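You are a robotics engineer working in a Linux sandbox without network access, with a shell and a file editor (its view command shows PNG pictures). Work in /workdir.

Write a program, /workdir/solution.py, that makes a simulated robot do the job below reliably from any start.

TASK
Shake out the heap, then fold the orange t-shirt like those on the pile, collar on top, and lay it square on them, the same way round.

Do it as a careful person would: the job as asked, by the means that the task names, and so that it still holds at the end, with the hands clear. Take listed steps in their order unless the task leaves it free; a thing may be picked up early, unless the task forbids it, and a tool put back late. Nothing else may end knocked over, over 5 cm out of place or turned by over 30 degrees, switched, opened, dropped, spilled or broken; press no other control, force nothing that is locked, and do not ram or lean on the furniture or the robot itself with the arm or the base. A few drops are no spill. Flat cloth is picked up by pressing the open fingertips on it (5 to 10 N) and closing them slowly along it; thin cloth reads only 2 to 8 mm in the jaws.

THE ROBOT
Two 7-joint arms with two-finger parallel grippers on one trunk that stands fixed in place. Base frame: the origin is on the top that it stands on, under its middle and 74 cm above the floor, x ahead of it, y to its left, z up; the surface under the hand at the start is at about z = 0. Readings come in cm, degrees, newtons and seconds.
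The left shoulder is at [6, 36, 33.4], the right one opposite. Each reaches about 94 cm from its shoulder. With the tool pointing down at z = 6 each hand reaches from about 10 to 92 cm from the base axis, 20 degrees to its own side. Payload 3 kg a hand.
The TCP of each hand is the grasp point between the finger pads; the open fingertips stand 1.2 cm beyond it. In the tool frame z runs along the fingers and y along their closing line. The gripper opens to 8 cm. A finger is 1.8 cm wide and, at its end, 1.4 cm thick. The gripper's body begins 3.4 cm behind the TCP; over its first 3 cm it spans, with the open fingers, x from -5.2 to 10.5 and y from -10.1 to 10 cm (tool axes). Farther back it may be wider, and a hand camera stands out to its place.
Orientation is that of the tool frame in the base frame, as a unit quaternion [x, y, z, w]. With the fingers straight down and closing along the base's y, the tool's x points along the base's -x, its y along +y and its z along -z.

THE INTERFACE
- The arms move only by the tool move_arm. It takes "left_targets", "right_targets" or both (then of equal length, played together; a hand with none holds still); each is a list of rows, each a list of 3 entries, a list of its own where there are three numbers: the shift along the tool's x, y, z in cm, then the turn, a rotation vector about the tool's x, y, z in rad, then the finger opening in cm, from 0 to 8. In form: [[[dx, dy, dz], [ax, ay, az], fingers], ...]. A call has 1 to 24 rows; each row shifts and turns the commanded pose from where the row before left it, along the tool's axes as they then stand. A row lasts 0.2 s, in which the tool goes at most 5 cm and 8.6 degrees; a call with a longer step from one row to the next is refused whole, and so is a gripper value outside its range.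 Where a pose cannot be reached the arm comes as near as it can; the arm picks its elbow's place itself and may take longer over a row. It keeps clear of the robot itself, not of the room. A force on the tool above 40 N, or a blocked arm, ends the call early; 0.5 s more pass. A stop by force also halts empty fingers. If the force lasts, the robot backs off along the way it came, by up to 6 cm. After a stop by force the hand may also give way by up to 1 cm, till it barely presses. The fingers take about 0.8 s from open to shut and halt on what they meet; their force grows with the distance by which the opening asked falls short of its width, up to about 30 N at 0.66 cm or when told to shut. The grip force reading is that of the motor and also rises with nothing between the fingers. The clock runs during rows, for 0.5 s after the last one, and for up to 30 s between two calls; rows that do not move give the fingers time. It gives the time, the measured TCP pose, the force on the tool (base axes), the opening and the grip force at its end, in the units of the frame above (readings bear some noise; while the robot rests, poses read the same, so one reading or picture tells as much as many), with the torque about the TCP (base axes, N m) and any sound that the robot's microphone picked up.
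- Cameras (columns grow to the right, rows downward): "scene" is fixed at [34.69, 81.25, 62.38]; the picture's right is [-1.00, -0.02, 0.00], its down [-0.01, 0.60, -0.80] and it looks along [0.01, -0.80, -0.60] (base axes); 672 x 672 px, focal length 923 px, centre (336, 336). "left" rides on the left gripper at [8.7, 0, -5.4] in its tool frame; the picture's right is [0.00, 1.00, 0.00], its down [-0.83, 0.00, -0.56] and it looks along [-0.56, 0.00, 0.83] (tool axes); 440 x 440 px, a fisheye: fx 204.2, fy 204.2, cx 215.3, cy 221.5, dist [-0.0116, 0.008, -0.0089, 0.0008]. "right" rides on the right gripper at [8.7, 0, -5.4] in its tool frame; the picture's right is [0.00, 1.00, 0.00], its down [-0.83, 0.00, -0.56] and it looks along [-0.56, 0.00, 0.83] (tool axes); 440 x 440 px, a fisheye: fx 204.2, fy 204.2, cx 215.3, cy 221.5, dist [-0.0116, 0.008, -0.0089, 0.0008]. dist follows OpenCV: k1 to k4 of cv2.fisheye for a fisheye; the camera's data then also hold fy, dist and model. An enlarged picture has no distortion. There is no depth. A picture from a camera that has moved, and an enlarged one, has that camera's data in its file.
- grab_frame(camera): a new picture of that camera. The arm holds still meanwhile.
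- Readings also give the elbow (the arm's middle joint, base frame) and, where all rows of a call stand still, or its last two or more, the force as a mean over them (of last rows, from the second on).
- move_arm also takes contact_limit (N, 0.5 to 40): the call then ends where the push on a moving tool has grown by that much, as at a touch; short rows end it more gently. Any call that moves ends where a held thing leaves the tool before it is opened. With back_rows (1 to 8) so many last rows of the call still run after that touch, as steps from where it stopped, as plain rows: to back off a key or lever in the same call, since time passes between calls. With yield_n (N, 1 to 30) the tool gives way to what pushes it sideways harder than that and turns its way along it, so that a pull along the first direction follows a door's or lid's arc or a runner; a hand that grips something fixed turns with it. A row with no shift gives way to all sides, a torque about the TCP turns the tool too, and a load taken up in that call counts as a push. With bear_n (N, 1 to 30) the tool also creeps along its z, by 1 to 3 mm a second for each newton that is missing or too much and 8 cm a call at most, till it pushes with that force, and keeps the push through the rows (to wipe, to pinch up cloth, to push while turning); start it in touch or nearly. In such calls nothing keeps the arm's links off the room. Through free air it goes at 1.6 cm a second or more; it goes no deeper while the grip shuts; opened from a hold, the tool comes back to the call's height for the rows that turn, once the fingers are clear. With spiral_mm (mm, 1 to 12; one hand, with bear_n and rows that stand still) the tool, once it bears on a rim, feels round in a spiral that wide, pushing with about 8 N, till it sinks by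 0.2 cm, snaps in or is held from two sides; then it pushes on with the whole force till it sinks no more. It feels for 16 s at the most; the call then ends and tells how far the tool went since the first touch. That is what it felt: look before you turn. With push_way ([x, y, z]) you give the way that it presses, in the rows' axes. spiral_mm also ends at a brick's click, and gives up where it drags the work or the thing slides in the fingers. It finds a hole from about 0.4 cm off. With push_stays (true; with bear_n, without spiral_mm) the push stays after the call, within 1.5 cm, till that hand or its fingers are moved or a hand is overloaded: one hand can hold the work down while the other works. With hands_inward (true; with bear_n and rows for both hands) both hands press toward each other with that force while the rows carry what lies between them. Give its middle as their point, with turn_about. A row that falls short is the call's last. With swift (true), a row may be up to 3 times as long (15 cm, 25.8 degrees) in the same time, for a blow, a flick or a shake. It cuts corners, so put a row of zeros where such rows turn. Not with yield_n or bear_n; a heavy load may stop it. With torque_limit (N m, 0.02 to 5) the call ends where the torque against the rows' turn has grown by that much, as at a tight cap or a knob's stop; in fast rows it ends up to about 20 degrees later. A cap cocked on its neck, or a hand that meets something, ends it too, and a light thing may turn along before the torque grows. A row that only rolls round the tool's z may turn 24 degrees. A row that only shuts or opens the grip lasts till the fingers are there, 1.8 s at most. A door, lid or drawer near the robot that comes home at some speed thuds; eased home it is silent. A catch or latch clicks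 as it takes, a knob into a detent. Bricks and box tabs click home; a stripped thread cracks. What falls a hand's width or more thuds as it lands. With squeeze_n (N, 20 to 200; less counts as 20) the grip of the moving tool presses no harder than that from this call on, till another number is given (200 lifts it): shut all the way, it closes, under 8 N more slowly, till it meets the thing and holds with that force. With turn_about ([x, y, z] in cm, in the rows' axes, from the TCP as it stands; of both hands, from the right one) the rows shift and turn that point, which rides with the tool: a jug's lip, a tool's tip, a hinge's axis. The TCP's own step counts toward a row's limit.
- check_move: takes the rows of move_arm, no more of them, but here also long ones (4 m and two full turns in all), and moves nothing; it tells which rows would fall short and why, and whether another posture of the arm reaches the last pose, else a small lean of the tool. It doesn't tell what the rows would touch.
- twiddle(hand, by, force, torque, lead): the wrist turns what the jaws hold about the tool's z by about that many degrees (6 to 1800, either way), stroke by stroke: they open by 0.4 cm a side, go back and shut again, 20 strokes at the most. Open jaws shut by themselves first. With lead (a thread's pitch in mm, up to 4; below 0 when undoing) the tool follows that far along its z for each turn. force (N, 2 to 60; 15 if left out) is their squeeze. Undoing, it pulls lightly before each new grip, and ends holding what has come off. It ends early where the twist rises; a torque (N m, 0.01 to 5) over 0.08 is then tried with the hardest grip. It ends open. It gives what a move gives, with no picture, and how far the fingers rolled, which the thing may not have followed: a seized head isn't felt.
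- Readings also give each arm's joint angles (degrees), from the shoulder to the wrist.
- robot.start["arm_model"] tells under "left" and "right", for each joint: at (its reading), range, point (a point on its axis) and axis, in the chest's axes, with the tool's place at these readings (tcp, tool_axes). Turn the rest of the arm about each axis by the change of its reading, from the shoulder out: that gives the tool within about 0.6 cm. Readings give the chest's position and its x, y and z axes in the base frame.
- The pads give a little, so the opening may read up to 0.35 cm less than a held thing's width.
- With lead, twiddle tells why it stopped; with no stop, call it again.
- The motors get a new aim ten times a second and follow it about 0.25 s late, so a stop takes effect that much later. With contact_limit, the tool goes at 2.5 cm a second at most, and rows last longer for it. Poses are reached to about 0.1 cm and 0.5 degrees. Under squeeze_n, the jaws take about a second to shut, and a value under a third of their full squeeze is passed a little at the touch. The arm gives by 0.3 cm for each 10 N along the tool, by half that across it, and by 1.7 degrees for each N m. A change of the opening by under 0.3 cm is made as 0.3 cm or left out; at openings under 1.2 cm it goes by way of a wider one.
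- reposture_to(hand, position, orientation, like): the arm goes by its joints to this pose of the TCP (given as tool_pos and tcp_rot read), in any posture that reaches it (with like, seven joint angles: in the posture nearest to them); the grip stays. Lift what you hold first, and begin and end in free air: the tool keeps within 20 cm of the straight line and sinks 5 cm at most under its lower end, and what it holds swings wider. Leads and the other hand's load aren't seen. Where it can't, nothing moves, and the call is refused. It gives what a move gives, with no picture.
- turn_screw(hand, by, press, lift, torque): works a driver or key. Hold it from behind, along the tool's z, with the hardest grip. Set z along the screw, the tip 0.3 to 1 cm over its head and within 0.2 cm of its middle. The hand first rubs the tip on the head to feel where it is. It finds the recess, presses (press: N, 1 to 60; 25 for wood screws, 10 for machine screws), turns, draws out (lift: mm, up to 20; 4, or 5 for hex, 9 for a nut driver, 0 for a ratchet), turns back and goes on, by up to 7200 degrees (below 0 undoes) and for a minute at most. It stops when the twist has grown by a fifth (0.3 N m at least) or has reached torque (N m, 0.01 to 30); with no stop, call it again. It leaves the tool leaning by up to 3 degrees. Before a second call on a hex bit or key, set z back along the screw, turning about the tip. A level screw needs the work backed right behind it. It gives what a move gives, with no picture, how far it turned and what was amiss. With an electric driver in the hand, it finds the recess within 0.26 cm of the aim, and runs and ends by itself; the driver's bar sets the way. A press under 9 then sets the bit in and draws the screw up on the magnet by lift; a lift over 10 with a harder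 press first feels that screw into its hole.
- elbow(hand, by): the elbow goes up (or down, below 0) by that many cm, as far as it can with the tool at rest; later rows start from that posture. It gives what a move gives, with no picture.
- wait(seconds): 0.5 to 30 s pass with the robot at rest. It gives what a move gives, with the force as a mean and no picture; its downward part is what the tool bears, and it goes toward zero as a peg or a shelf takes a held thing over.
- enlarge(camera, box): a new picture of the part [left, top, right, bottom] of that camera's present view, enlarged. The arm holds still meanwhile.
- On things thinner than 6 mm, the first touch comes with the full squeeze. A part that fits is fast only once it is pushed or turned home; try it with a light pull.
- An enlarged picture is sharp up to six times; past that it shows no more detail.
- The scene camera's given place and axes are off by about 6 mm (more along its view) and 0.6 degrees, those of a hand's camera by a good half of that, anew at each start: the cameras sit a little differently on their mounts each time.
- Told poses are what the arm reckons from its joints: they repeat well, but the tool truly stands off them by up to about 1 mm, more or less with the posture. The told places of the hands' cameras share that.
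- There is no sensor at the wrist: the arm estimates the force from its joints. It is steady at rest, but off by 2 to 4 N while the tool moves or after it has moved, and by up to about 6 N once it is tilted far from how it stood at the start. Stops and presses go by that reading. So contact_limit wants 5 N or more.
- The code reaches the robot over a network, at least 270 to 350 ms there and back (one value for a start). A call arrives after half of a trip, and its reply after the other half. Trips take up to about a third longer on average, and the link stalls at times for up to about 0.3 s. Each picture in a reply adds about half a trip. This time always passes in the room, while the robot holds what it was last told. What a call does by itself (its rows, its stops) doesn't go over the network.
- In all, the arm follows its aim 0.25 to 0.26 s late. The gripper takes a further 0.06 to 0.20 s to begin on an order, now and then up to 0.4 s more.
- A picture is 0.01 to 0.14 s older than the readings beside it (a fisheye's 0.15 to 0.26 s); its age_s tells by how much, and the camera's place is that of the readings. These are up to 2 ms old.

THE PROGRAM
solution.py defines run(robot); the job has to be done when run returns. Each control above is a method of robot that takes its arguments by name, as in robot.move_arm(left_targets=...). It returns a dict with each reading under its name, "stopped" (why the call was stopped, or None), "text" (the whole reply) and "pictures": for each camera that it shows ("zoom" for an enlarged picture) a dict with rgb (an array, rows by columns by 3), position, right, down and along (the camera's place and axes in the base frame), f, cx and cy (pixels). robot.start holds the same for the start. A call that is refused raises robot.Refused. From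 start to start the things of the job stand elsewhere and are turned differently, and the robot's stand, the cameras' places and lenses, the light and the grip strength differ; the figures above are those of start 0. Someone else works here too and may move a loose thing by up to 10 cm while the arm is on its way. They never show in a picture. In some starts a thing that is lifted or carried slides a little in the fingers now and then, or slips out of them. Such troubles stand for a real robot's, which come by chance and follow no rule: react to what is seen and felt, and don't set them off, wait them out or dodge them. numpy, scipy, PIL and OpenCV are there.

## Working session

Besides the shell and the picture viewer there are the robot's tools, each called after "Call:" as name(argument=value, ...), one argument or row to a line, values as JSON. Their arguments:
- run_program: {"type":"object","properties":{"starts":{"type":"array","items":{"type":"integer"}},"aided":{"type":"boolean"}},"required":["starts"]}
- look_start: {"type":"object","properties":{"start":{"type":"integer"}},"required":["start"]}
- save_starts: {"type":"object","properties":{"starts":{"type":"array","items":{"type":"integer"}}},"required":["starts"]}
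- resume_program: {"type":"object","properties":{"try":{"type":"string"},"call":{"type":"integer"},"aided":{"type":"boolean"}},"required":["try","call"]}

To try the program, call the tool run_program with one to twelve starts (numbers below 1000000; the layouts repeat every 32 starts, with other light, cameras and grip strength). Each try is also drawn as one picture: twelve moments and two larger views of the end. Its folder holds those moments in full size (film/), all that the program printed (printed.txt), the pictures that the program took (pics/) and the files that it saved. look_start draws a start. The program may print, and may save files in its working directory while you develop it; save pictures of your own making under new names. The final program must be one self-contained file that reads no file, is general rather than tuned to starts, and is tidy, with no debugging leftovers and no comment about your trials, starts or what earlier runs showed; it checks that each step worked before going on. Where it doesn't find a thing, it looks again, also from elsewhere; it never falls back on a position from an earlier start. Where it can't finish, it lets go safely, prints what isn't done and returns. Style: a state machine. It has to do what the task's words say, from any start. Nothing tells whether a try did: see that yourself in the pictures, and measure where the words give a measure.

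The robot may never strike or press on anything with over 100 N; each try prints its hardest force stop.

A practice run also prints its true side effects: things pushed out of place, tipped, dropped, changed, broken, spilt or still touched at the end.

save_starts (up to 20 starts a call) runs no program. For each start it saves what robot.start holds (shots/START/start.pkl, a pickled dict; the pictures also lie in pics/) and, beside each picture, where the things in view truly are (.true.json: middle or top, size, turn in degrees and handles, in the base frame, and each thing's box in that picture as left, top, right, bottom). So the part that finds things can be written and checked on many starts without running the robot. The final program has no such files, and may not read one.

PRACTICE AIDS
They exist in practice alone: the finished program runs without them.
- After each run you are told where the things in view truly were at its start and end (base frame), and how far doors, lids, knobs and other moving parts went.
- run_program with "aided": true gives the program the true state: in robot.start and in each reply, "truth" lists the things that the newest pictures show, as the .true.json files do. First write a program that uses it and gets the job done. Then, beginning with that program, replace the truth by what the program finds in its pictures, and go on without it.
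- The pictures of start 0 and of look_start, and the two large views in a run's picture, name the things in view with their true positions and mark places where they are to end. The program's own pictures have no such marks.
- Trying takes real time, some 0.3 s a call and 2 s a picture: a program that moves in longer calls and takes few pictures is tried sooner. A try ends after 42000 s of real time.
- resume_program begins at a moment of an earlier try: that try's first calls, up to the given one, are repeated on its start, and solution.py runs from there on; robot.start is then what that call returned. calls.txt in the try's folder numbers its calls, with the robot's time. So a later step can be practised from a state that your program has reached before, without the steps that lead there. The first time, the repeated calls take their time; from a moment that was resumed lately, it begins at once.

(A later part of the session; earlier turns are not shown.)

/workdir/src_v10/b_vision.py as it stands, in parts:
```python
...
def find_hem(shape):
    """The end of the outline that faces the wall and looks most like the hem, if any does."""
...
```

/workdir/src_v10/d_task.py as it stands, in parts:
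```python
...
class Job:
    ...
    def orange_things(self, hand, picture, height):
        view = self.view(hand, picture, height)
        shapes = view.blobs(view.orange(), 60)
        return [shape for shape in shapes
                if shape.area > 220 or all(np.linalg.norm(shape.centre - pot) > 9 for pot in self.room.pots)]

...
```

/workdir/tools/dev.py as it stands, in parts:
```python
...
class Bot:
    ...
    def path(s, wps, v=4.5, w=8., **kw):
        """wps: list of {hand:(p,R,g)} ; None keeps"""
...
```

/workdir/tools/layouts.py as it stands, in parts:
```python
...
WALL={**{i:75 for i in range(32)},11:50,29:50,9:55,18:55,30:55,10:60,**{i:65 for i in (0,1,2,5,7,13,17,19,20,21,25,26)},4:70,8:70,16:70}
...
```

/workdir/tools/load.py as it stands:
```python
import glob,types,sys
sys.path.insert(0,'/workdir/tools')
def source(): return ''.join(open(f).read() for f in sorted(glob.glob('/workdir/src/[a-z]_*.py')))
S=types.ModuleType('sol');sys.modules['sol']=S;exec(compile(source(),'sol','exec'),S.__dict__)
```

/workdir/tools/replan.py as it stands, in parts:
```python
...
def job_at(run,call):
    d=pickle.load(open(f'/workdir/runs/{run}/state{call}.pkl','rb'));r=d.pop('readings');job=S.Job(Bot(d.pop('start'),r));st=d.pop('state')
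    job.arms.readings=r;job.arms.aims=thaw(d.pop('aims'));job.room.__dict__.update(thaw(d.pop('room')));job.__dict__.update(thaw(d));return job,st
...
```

View /workdir/viz/a.png

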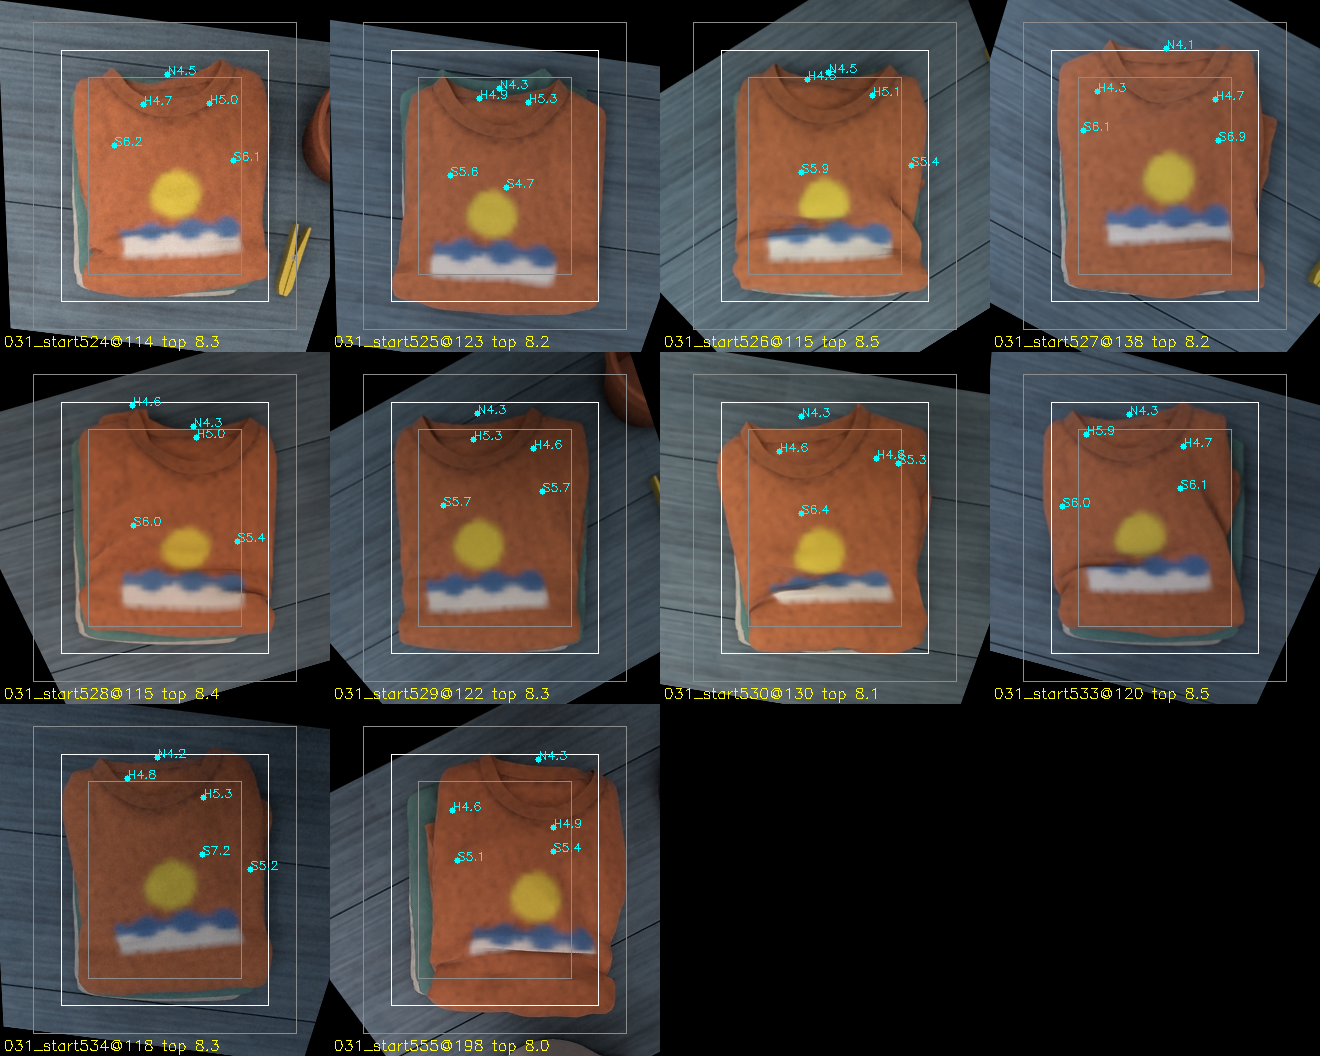

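```bash
cd /workdir; python3 tools/rows.py 031 541 542 s=5 box=2,58,-32,52 tags=inspect,inspect_sides per=5 grid=0; cat tools/rows.py | head -40; for s in 525 534; do grep -B3 -A3 "passed its limit" runs/031_start$s/log.txt | cut -c1-240; done; grep -B3 -A2 "passed its limit" runs/031_start542/log.txt | cut -c1-240
```

```text
(560, 2100, 3)
# rows.py RUN [starts...] : one row of plan views (zoom pics) per start -> viz/a.png
import sys,glob,re,pickle,numpy as np,cv2
sys.path.insert(0,'/workdir/tools')
from geo import *
run=sys.argv[1]; starts=[int(a) for a in sys.argv[2:] if a.isdigit()]
opt=dict(a.split('=') for a in sys.argv[2:] if '=' in a)
s=float(opt.get('s',3.2)); tags=opt.get('tags','').split(',') if 'tags' in opt else None
x0,x1,y0,y1=[int(v) for v in opt.get('box','5,75,-35,50').split(',')]
z=float(opt.get('z',0.6)); per=int(opt.get('per',7))
dirs=sorted(glob.glob(f'/workdir/runs/{run}_start*'),key=lambda d:int(d.split('start')[1]))
rows=[]
for d in dirs:
    st=int(d.split('start')[1])
    if starts and st not in starts: continue
    try: P=pickle.load(open(d+'/pics.pkl','rb'))
    except Exception: continue
    ims=[]
    for k,p in enumerate(P):
        last=k+1==len(P) or P[k+1]['call']!=p['call']+1
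        if not (p['zoom'] or (last and p['tag']!='survey' and opt.get('all'))): continue
        if tags and p['tag'] not in tags: continue
        im=grid(top(p,z,x0,x1,y0,y1,s),x0,x1,y0,y1,s) if opt.get('grid','1')=='1' else top(p,z,x0,x1,y0,y1,s)
        cv2.putText(im,f"{st} {p['tag']}@{p['call']}",(3,im.shape[0]-6),0,0.5,(255,255,255),1)
        ims.append(im)
    ims=ims[int(opt.get('skip',0)):][:int(opt.get('n',99))]
    if opt.get('flow'): rows+=ims
    elif ims: rows.append(ims[-per:] if opt.get('tail') else ims[:per])
if opt.get('flow'): rows=[rows[i:i+per] for i in range(0,len(rows),per)]
n=max(map(len,rows)); blank=np.zeros_like(rows[0][0])
out=np.vstack([np.hstack(r+[blank]*(n-len(r))) for r in rows])
cv2.imwrite('/workdir/viz/a.png',out[...,::-1]);print(out.shape)
26 shake_open move_arm t=58.6 n=5 L(40.6,24.8,2.4) g4.0 F(-0.4,0.2,2.7) J(24,18,-8,156,-36,12,-31) R(37.0,-17.1,2.4) g4.0 F(1.6,0.2,1.0) J(46,18,-14,156,-19,13,-42)  
27 shake_open move_arm t=60.9 n=7 L(40.6,24.9,1.6) g4.0 F(0.4,0.0,5.5) J(24,19,-9,155,-37,11,-30) R(37.0,-17.2,1.6) g4.0 F(-1.6,-0.6,8.8) J(46,20,-14,156,-19,11,-42)  
28 shake_open move_arm t=63.8 n=3 L(40.6,24.9,1.6) g0.37 F(0.4,0.5,3.6) J(25,20,-10,155,-38,10,-29) R(37.1,-17.2,1.6) g0.48 F(0.4,0.5,5.5) J(46,20,-14,156,-19,11,-42)  
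29 shake_open move_arm t=64.9 n=13 L(40.5,24.9,1.7) g0.37 F(-1.4,0.0,2.9) J(25,19,-10,155,-38,10,-29) R(37.1,-17.2,1.6) g0.44 F(-0.9,1.2,3.4) J(46,20,-14,155,-19,11,-42) stopped in row 1 (left hand): the force on the tool passed its limit a
30 recover move_arm t=66.1 n=1 L(40.6,24.9,2.4) g0.37 F(-0.3,-0.1,0.5) J(23,18,-4,152,-31,22,-34) R(37.1,-17.2,2.5) g0.44 F(-2.4,2.6,1.1) J(44,18,-11,152,-16,24,-45)  
31 recover move_arm t=67.2 n=1 L(40.6,24.9,3.4) g0.37 F(0.2,-0.6,0.4) J(22,16,-4,153,-30,24,-35) R(37.1,-17.3,3.5) g0.44 F(-0.6,2.8,0.2) J(44,16,-11,152,-16,25,-45)  
32 recover move_arm t=70.0 n=7 L(41.1,25.0,7.8) g2.96 F(0.1,0.3,-0.4) J(21,8,-1,154,-25,30,-40) R(37.4,-17.3,7.8) g3.03 F(-0.4,0.2,-1.3) J(44,8,-10,154,-16,32,-46)  
26 shake_open reposture_to t=57.5 n=0 L(35.0,23.0,12.8) g3.96 F(-0.9,-2.2,1.7) J(25,-9,-0,164,-1,37,-69) R(37.3,-17.5,13.0) g3.99 F(0.3,-2.2,-1.1) J(40,-5,-11,160,4,30,-60)  
27 shake_open move_arm t=59.4 n=5 L(34.8,22.7,2.5) g3.96 F(1.4,-1.6,0.3) J(29,14,-9,162,-43,10,-30) R(37.4,-17.2,2.5) g3.99 F(-0.3,-0.8,-1.3) J(45,18,-13,156,-20,13,-35)  
28 shake_open move_arm t=61.6 n=7 L(34.9,22.8,1.6) g3.96 F(2.5,-1.7,4.8) J(30,17,-10,161,-46,9,-28) R(37.4,-17.4,1.6) g4.03 F(-0.5,-1.9,0.4) J(44,20,-13,155,-20,12,-35)  
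29 shake_open move_arm t=63.1 n=3 L(34.8,22.9,1.6) g0.46 F(-1.8,0.5,6.3) J(30,17,-10,161,-45,8,-29) R(37.5,-17.5,1.6) g2.05 F(-1.6,0.0,2.7) J(45,20,-13,155,-20,11,-35) stopped in row 3 (right hand): the force on the tool passed its limit at
30 recover move_arm t=64.1 n=1 L(34.8,22.9,2.6) g0.36 F(-0.2,-2.1,-1.8) J(28,14,-9,162,-43,10,-31) R(37.5,-17.5,2.5) g0.46 F(-0.5,-0.8,-1.4) J(44,18,-13,156,-20,13,-35)  
31 recover move_arm t=66.7 n=7 L(34.8,22.9,7.0) g2.97 F(-1.1,-1.1,0.2) J(24,3,-2,166,-30,18,-42) R(37.4,-17.5,6.9) g2.94 F(1.0,-2.1,-2.4) J(43,8,-12,158,-19,21,-37)  
32 recover move_arm t=68.7 n=2 L(34.8,22.8,13.1) g2.97 F(1.0,-1.3,1.7) J(27,-9,1,163,-17,39,-52) R(37.5,-17.4,13.0) g2.94 F(0.6,0.7,-0.5) J(43,-4,-11,158,-18,32,-39)  
76 shake_open reposture_to t=188.3 n=0 L(20.2,29.5,13.1) g3.95 F(1.4,2.1,-0.6) J(23,-8,1,167,0,71,-58) R(30.2,5.8,13.2) g4.01 F(0.3,0.2,-2.0) J(57,8,2,145,-6,20,52)  
77 shake_open move_arm t=191.9 n=13 L(20.7,27.6,2.8) g3.95 F(1.7,1.9,-2.2) J(34,12,8,169,-37,42,-5) R(32.2,5.7,3.1) g4.01 F(0.5,1.3,-1.9) J(38,36,11,116,26,59,15)  
78 shake_open move_arm t=194.1 n=7 L(20.5,28.5,1.9) g3.95 F(2.9,2.6,2.2) J(34,14,6,169,-41,40,-2) R(31.2,5.8,2.0) g3.99 F(2.4,1.4,6.8) J(39,37,11,117,26,57,15)  
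79 shake_open move_arm t=200.7 n=3 L(20.5,28.5,1.9) g0.55 F(4.0,-1.2,1.2) J(34,14,6,169,-41,39,-2) R(30.9,5.8,1.8) g0.3 F(1.7,0.5,-0.7) J(39,38,12,117,27,56,14) stopped in row 3 (left hand): the force on the tool passed its limit at 49 N (t
80 shake_open move_arm t=206.5 n=24 L(36.0,23.6,44.9) g0.53 F(0.1,2.5,-2.0) J(21,-39,-0,137,2,88,-68) R(37.4,-2.2,45.0) g0.27 F(3.0,0.2,-4.3) J(25,-29,9,138,48,60,86)  
81 shake_open reposture_to t=208.0 n=0 L(36.0,23.6,44.8) g0.53 F(0.0,2.6,-2.5) J(21,-39,-0,137,2,88,-68) R(37.4,-2.1,45.0) g0.27 F(0.8,-0.9,-2.4) J(41,-29,-4,139,40,55,91)  
```

View /workdir/viz/a.png

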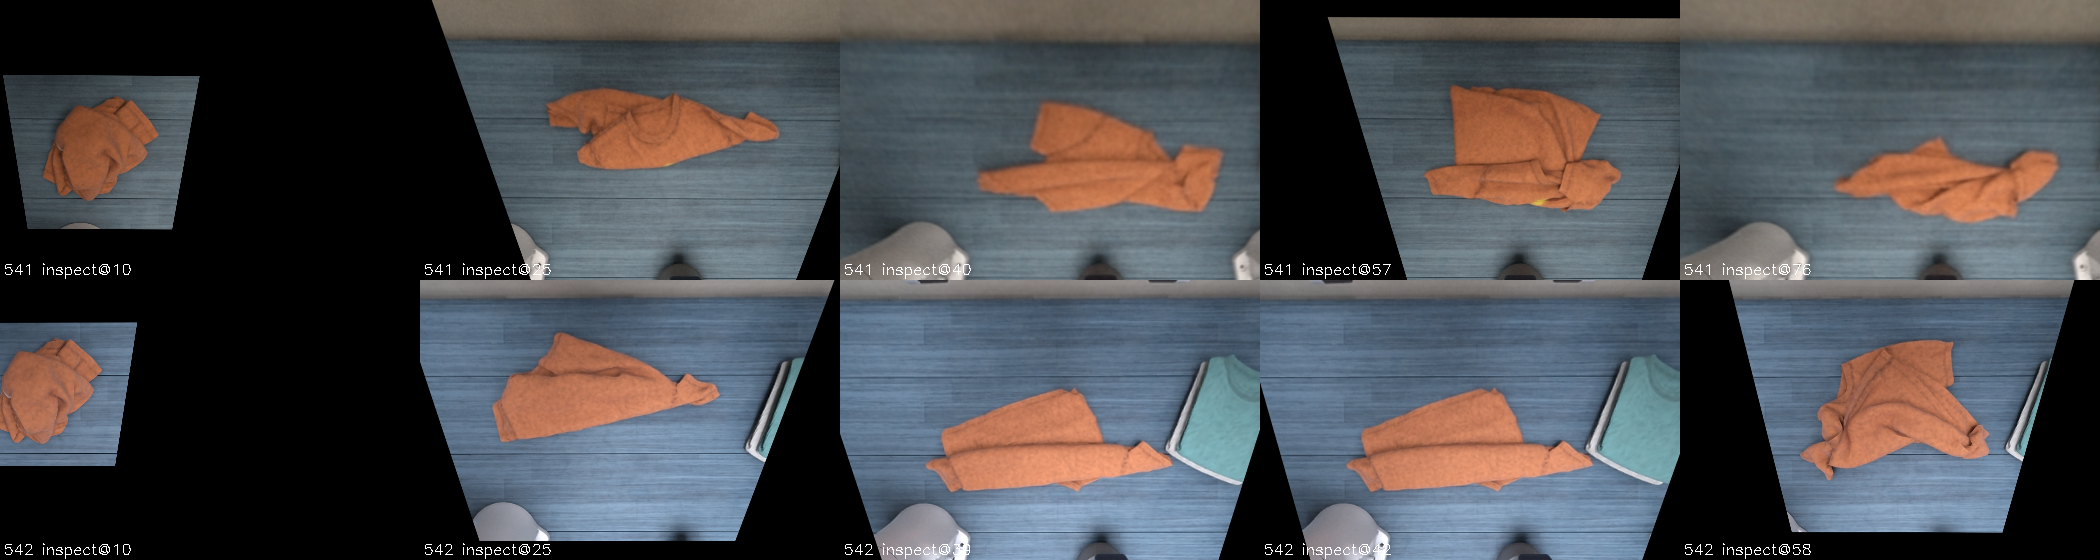

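```bash
cd /workdir; python3 tools/rows.py 031 541 542 s=7 box=8,56,-28,46 tags=inspect,inspect_sides per=4 flow=1 grid=0; cat runs/031_start541/notes.txt | cut -c1-150 | tr '\n' ' ' | sed 's/== /\n/g' | cut -c1-260;  cat runs/031_start542/notes.txt | cut -c1-150 | tr '\n' ' ' | sed 's/== /\n/g' | cut -c1-260
```

```text
(1680, 2072, 3)

survey call 0 t 0 real 0    open 0.21 top 10.6 neck [36.4, 28.7, 0.2] 
inspect call 7 t 10.1 real 30    open 0.21 top 10.6 neck [36.4, 28.7, 0.2] 
hang call 10 t 13.9 real 41 
inspect call 20 t 48.1 real 978    ends ([[ 36.8,  26.6],        [ 31.2, -19.4]])    open 0.32 top 5.4 neck [36.7, 5.7, 2.1] 
shake_open call 25 t 54.9 real 1006 
inspect call 36 t 88.3 real 1787    ends ([[ 37.5,  11.2],        [ 16.5, -20.4]])    open 0.44 top 4.3 neck [27.1, -13.0, 0.2] 
shake_open call 40 t 94.6 real 1806 
inspect call 53 t 135.6 real 2596    ends ([[ 40.7,  13.8],        [ 22.2, -19.5]])    open 0.45 top 5.1 neck [23.6, -7.8, 2.5] 
shake_open call 57 t 142.0 real 2620 
inspect call 73 t 182.8 real 3364    ends ([[ 30.1,   0.4],        [ 22.2, -21.6]])    open 0.29 top 4.8 neck [19.2, -15.4, 1.8] 
hang call 76 t 187.5 real 3380 
inspect call 88 t 226.5 real 4125    ends ([[ 35.7,  25.5],        [ 30.1, -20.9]])    open 0.35 top 4.3 neck [40.7, 20.1, 0.2] 
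shake_open call 94 t 240.1 real 4174 
inspect call 105 t 276.4 real 4911    ends ([[16.9, 25.6],        [31.5, -3.6]])    open 0.34 top 4.7 neck [19.2, 19.1, 0.9] 
shake_open call 109 t 282.9 real 4931 
inspect call 120 t 317.1 real 5492    hem Hem(middle=([42. ,  0.5]), up=([-1.,  0.]), width=(31.63), error=(1.25))    open 0.54 top 5.7 neck [27.0, 6.7, 0.6] 
spread_out call 124 t 323.1 real 5513    spread Spread(top=([8.5, 0. ]), down=([1., 0.]), length=43.0, collar_shows=False) 
inspect_sides call 135 t 353.6 real 5948    spread Spread(top=([10. ,  0.9]), down=([ 1., -0.]), length=39.61, collar_shows=True)    over [array([35. , 15.6, 13.5, 20.6]), array([35. , 15.6, 13.4, 19.9])]    open 0.85 top 3.3 neck [10.6, 1.0, 0.2] 
hang call 140 t 361.2 real 5974 
inspect call 155 t 405.3 real 6517 

survey call 0 t 0 real 0    open 0.2 top 10.6 neck [44.4, 40.3, 0.2] 
inspect call 6 t 6.6 real 24    open 0.2 top 10.6 neck [44.4, 40.3, 0.2] 
hang call 10 t 13.8 real 44 
inspect call 20 t 40.7 real 804    ends ([[32.3, 37.3],        [35.3, -7.4]])    open 0.37 top 4.6 neck [33.2, 15.5, 0.3] 
shake_open call 25 t 48.6 real 837 
inspect call 35 t 84.5 real 1811    ends ([[20.7, 34.5],        [36. ,  5.1]])    open 0.41 top 4.2 neck [17.4, 9.3, 0.2] 
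shake_open call 39 t 90.7 real 1831    TROUBLE the hands have no room to take the shirt there 
recover call 39 t 90.7 real 1831 
inspect call 39 t 90.7 real 1831    ends ([[20.7, 34.3],        [36. ,  5. ]])    open 0.41 top 4.2 neck [17.4, 9.3, 0.2] 
shake_open call 42 t 93.6 real 1840 
inspect call 53 t 131.7 real 2617    ends ([[22.7, 27.4],        [45.4, -2. ]])    open 0.42 top 6.1 neck [35.3, 20.8, 0.2] 
shake_open call 58 t 139.5 real 2645 
inspect call 69 t 172.4 real 3355    ends ([[20. , 31.8],        [32.6,  6.3]])    open 0.3 top 5.6 neck [27.6, 9.7, 1.0] 
shake_open call 73 t 178.6 real 3376 
inspect call 86 t 226.1 real 4622    ends ([[45.3, 19.9],        [18.9, -3.8]])    open 0.49 top 4.8 neck [21.1, 1.3, 1.4] 
hang call 91 t 234.0 real 4645 
inspect call 111 t 277.9 real 5367    ends ([[39.8, 35.9],        [36.5, -7.8]])    open 0.39 top 4.9 neck [42.1, 16.3, 3.1] 
shake_open call 117 t 292.8 real 5413 
```

View /workdir/viz/a.png

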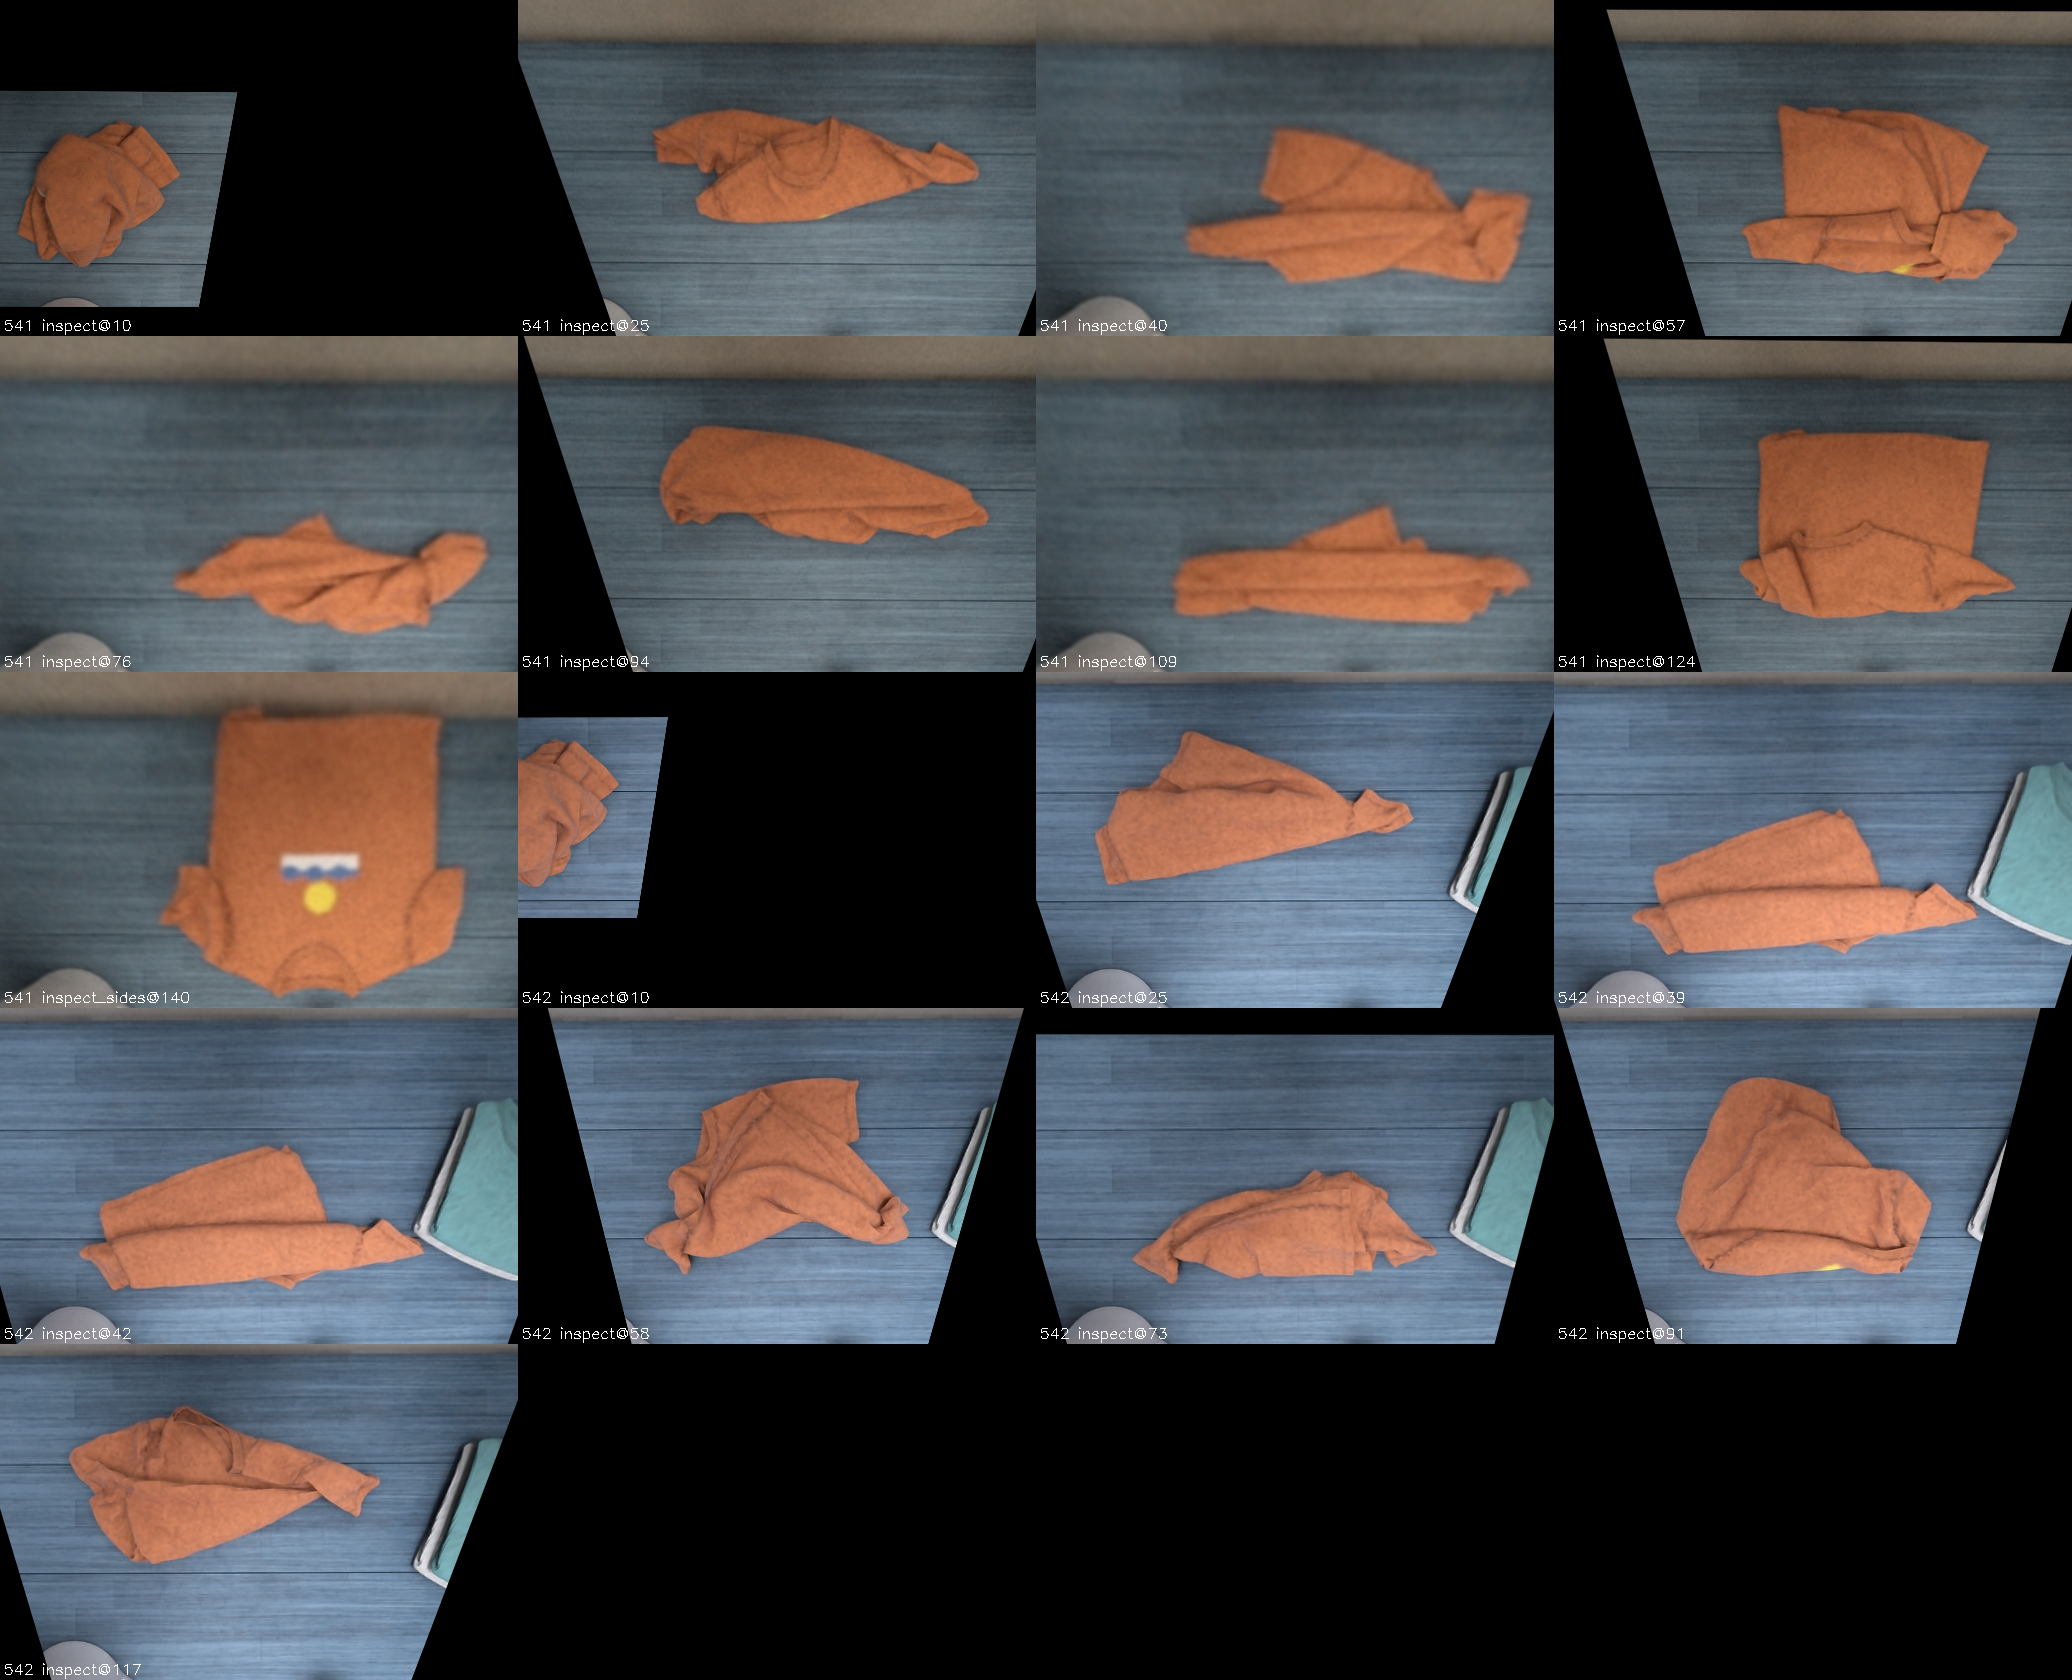

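```bash
cd /workdir; cat > /tmp/op.py <<'E'
import sys,glob,pickle,numpy as np,cv2
sys.path.insert(0,'/workdir/tools')
from replan import job_at,S
from geo import top
from layouts import WALL
np.set_printoptions(precision=0,suppress=True,linewidth=200)
items=[]
for run in sys.argv[1:]:
  for d in sorted(glob.glob(f'/workdir/runs/{run}_start*')):
    P=pickle.load(open(d+'/pics.pkl','rb')); calls=sorted(int(f.split('state')[1][:-4]) for f in glob.glob(d+'/state*.pkl'))
    st=int(d.split('start')[1]); seq=[]
    for p in P:
        if p['tag']!='inspect' or not p['zoom']: continue
        job,_=job_at(d.split('/')[-1],max(c for c in calls if c<p['call']))
        if not job.history: seq.append('-'); continue
        sh=job.orange_things(p['cam'],p,0.6)[0]; t=[t for t in p['truth'] or [] if t['name'].startswith('orange')]
        hem=S.find_hem(sh)
        items.append(dict(run=run,start=st,call=p['call'],hist=list(job.history),pic={k:v for k,v in p.items() if k!='truth'},truth=t and t[0],colour=job.table_colours[p['cam']],wall=job.room.wall))
        seq.append(job.history[-1][0]+('H' if hem else ''))
    print(run,st,WALL[st%32],' '.join(seq))
pickle.dump(items,open('/tmp/op.pkl','wb'))
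E
python3 /tmp/op.py 028 029 030 031
```

```text
028 448 65 - h sH
028 450 65 - h sH
028 451 75 - h sH
028 452 70 - h s sH
028 455 65 - h sH
028 457 55 - h sH
028 458 60 - h sH
028 460 75 - h sH
028 462 75 - h sH
028 467 65 - h sH
028 470 75 - h sH
028 477 50 - h sH
029 480 65 - h sH h
029 483 75 - h sH h h
029 484 70 - h sH h h
029 490 60 - h sH h
029 491 50 - h sH h h s sH
029 492 75 - h s sH h
029 496 70 - h s sH
029 497 65 - h sH h
029 498 55 - h sH
029 502 75 - h s sH
029 509 50 - h sH
029 510 55 - h sH sH
030 512 65 - h sH
030 513 65 - h sH
030 514 65 - h s sH
030 515 75 - h sH
030 516 70 - h sH
030 517 65 - h sH
030 518 75 - h sH
030 519 65 - h sH
030 520 70 - h sH
030 521 55 - h sH
030 522 60 - h sH
030 523 50 - h sH
031 524 75 - h sH
031 525 65 - h h sH
031 526 75 - h sH
031 527 75 - h sH
031 528 70 - h sH
031 529 65 - h s sH
031 530 55 - h sH
031 533 65 - h sH
031 534 75 - h h sH
031 541 50 - h s s s h s sH
031 542 55 - h s s s s s h
031 555 50 - h sH
```

```bash
cd /workdir; grep " shake_open " runs/031_start542/log.txt | head -12 | cut -c1-230; grep " hang " runs/031_start541/log.txt | head -9 | cut -c1-200; grep " shake_open " runs/031_start541/log.txt | head -11 | cut -c1-230;
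```

```text
26 shake_open move_arm t=56.4 n=19 L(31.9,34.9,13.0) g3.99 F(1.1,1.4,0.9) J(43,-15,-44,164,-12,53,-87) R(35.4,-5.0,12.9) g4.01 F(0.1,0.0,-0.7) J(43,3,3,151,-0,26,-39)  
27 shake_open reposture_to t=58.8 n=0 L(31.9,34.9,13.0) g3.99 F(0.7,3.0,2.0) J(3,-11,-1,164,1,52,-98) R(35.5,-5.1,12.9) g4.01 F(0.0,0.0,-0.8) J(43,3,3,151,0,26,-39)  
28 shake_open move_arm t=61.0 n=6 L(31.9,35.5,2.7) g3.99 F(-0.1,1.5,2.3) J(0,11,7,166,86,13,-177) R(35.6,-4.6,2.5) g4.01 F(-1.7,0.8,-0.6) J(49,23,-2,143,-16,22,-23)  
29 shake_open move_arm t=63.2 n=7 L(32.0,35.3,2.0) g3.99 F(2.0,1.2,3.2) J(1,13,8,165,90,13,-180) R(35.6,-4.8,1.6) g4.03 F(-2.5,0.7,11.0) J(49,24,-2,143,-16,21,-23)  
30 shake_open move_arm t=69.5 n=3 L(31.9,35.2,1.6) g0.4 F(-0.1,-2.8,2.2) J(1,14,8,164,91,13,-182) R(35.7,-4.8,1.5) g0.44 F(-0.6,-1.8,13.7) J(50,24,-3,143,-17,21,-22)  
31 shake_open move_arm t=74.1 n=14 L(38.8,29.8,49.9) g0.38 F(-0.1,-0.3,0.3) J(18,-37,-5,127,-2,94,-76) R(39.1,-11.0,49.6) g0.42 F(1.2,1.9,-2.2) J(41,-26,-3,120,-1,85,-51)  
32 shake_open move_arm t=76.7 n=8 L(39.0,29.8,50.0) g0.38 F(0.2,1.5,-1.2) J(18,-37,-6,127,-2,94,-76) R(38.9,-10.9,50.0) g0.42 F(0.9,-0.6,0.1) J(41,-26,-3,120,-1,86,-52)  
33 shake_open move_arm t=80.8 n=15 L(21.9,29.7,7.0) g0.36 F(-0.5,2.7,0.3) J(23,5,-5,165,6,56,-77) R(21.9,-10.8,7.0) g0.42 F(-1.4,-0.3,-0.1) J(48,3,9,162,-0,33,-32)  
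34 shake_open move_arm t=83.2 n=7 L(25.1,29.8,10.3) g2.96 F(0.1,3.6,-2.6) J(22,1,-6,160,3,64,-76) R(22.7,-10.9,11.3) g3.02 F(-1.1,-0.5,-2.6) J(48,-5,9,162,2,42,-35)  
35 shake_open move_arm t=84.5 n=2 L(25.1,29.7,16.2) g2.96 F(0.5,3.1,-2.3) J(22,-10,-5,160,2,76,-75) R(22.8,-10.8,17.3) g3.02 F(-0.6,1.1,-1.0) J(50,-16,7,160,2,54,-35)  
43 shake_open move_arm t=101.4 n=24 L(22.3,29.7,16.0) g4.28 F(0.8,2.2,1.1) J(45,-17,-27,165,-6,75,-50) R(34.1,3.2,16.0) g4.29 F(-0.9,1.0,-2.9) J(48,6,6,141,-1,33,-83)  
44 shake_open reposture_to t=103.3 n=0 L(22.3,29.8,16.0) g4.28 F(0.6,3.5,0.8) J(21,-15,-0,165,0,75,-56) R(34.1,3.1,16.0) g4.29 F(-0.7,0.5,-3.0) J(48,6,6,141,-1,33,-83)  
11 hang move_arm t=19.6 n=13 L(32.2,23.1,13.0) g2.99 F(-1.7,-1.9,1.0) J(35,-10,-8,163,-5,45,-22) R(35.8,-47.1,38.0) g7.99 F(0.4,0.9,-0.5) J(0,-39,-16,144,-11,83,-8)  
12 hang reposture_to t=21.2 n=0 L(32.2,23.1,13.0) g2.99 F(-1.5,-1.9,1.8) J(35,-10,-8,163,-5,45,-22) R(35.8,-47.1,38.0) g7.99 F(0.2,-0.3,-1.0) J(-18,-37,-0,145,-3,82,-17)  
13 hang move_arm t=23.1 n=5 L(32.5,22.5,2.6) g2.99 F(-1.2,-1.7,1.1) J(36,13,-8,161,-17,23,-8) R(35.8,-47.1,38.0) g7.99 F(0.5,-0.3,-1.3) J(-18,-37,-1,145,-3,82,-17)  
14 hang move_arm t=25.4 n=7 L(32.4,22.8,1.7) g2.99 F(-1.3,-2.5,6.0) J(36,15,-8,161,-17,20,-8) R(35.8,-47.1,38.0) g7.99 F(0.4,-0.5,-1.1) J(-18,-37,-1,145,-3,82,-17)  
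15 hang move_arm t=31.7 n=3 L(32.3,22.8,1.7) g0.47 F(-0.4,-4.6,7.4) J(36,15,-8,161,-18,21,-8) R(35.8,-47.1,38.0) g7.99 F(0.4,-0.4,-1.3) J(-18,-37,-1,145,-3,82,-17)  
16 hang move_arm t=36.9 n=17 L(31.2,18.2,56.9) g0.43 F(-0.2,-1.1,0.2) J(29,-41,3,121,2,100,-32) R(35.8,-47.1,38.0) g7.99 F(0.3,-0.8,-1.1) J(-18,-37,-1,145,-3,82,-17)  
17 hang move_arm t=40.2 n=8 L(31.2,17.9,57.0) g0.43 F(-0.6,-2.1,2.2) J(29,-40,4,120,2,100,-32) R(35.8,-47.1,38.0) g7.99 F(0.1,-0.2,-0.7) J(-18,-37,-1,145,-3,82,-17)  
18 hang move_arm t=44.5 n=17 L(31.0,-18.1,3.0) g0.43 F(0.3,-0.4,2.6) J(47,38,17,115,-21,30,14) R(35.8,-47.1,38.0) g7.99 F(-0.1,-0.6,-0.7) J(-18,-37,-1,145,-3,82,-17)  
19 hang move_arm t=46.8 n=7 L(31.0,-18.1,7.4) g3.02 F(-0.1,-2.1,2.3) J(46,33,19,116,-18,34,13) R(35.8,-47.1,38.0) g7.99 F(0.5,0.1,-0.3) J(-18,-37,-1,145,-3,82,-17)  
26 shake_open move_arm t=62.5 n=19 L(35.9,24.3,13.1) g4.0 F(0.5,-1.6,1.2) J(56,-12,-39,164,-8,36,-82) R(31.9,-17.1,13.0) g4.0 F(-1.1,0.4,0.3) J(39,-9,-4,163,1,37,-39)  
27 shake_open reposture_to t=64.8 n=0 L(35.9,24.3,13.0) g4.0 F(-0.9,-3.5,1.1) J(21,-10,-1,164,6,36,-92) R(31.9,-17.1,13.0) g4.0 F(-1.1,0.5,0.4) J(39,-9,-4,163,1,37,-39)  
28 shake_open move_arm t=66.8 n=5 L(36.1,23.9,2.6) g4.0 F(-1.2,-3.1,1.6) J(26,14,-8,161,-46,11,-44) R(32.0,-16.8,2.6) g4.0 F(-0.9,0.2,-1.1) J(44,14,-8,160,-11,16,-26)  
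29 shake_open move_arm t=69.1 n=7 L(36.1,24.0,1.7) g4.0 F(-0.1,-3.2,1.3) J(27,17,-10,160,-48,9,-42) R(32.0,-17.0,1.6) g3.96 F(-2.1,2.6,12.2) J(44,17,-8,160,-12,13,-25)  
30 shake_open move_arm t=72.3 n=3 L(36.2,24.1,1.5) g0.43 F(-2.5,-2.5,10.9) J(27,17,-10,160,-49,9,-41) R(31.9,-17.0,1.5) g0.54 F(-0.6,-1.6,11.6) J(44,17,-8,160,-12,14,-25)  
31 shake_open move_arm t=76.6 n=13 L(34.2,21.0,50.0) g0.4 F(-1.2,-3.1,1.0) J(6,-44,14,132,10,91,-74) R(34.1,-21.1,50.0) g0.5 F(0.5,-0.1,0.2) J(33,-43,-3,132,-2,90,-60)  
32 shake_open reposture_to t=78.4 n=0 L(34.2,21.0,50.0) g0.4 F(0.5,-2.2,0.7) J(28,-43,0,132,-0,90,-62) R(34.1,-21.1,50.0) g0.5 F(0.6,-0.2,0.4) J(33,-43,-3,132,-2,90,-60)  
33 shake_open move_arm t=80.9 n=8 L(34.2,21.1,50.0) g0.4 F(0.3,-3.9,0.0) J(28,-43,-0,132,-0,90,-62) R(34.2,-21.1,50.1) g0.5 F(0.1,0.4,-1.4) J(32,-43,-3,132,-2,90,-60)  
34 shake_open move_arm t=84.3 n=12 L(21.8,21.1,7.0) g0.4 F(0.7,-1.3,1.3) J(32,3,11,164,-2,48,-45) R(22.0,-21.2,7.0) g0.5 F(-1.0,-0.2,1.5) J(38,3,6,164,-2,48,-45)  
35 shake_open move_arm t=87.0 n=7 L(23.8,21.1,10.7) g3.02 F(-0.2,-0.6,0.0) J(31,-4,10,162,-2,56,-47) R(23.8,-21.2,10.6) g3.02 F(-1.3,0.3,0.1) J(37,-3,5,162,-3,56,-47)  
36 shake_open move_arm t=88.3 n=2 L(23.8,21.1,16.7) g3.02 F(0.1,-3.3,0.7) J(32,-15,10,161,0,69,-49) R(23.9,-21.2,16.7) g3.02 F(-0.1,0.9,0.4) J(37,-15,5,161,-1,69,-48)  
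```

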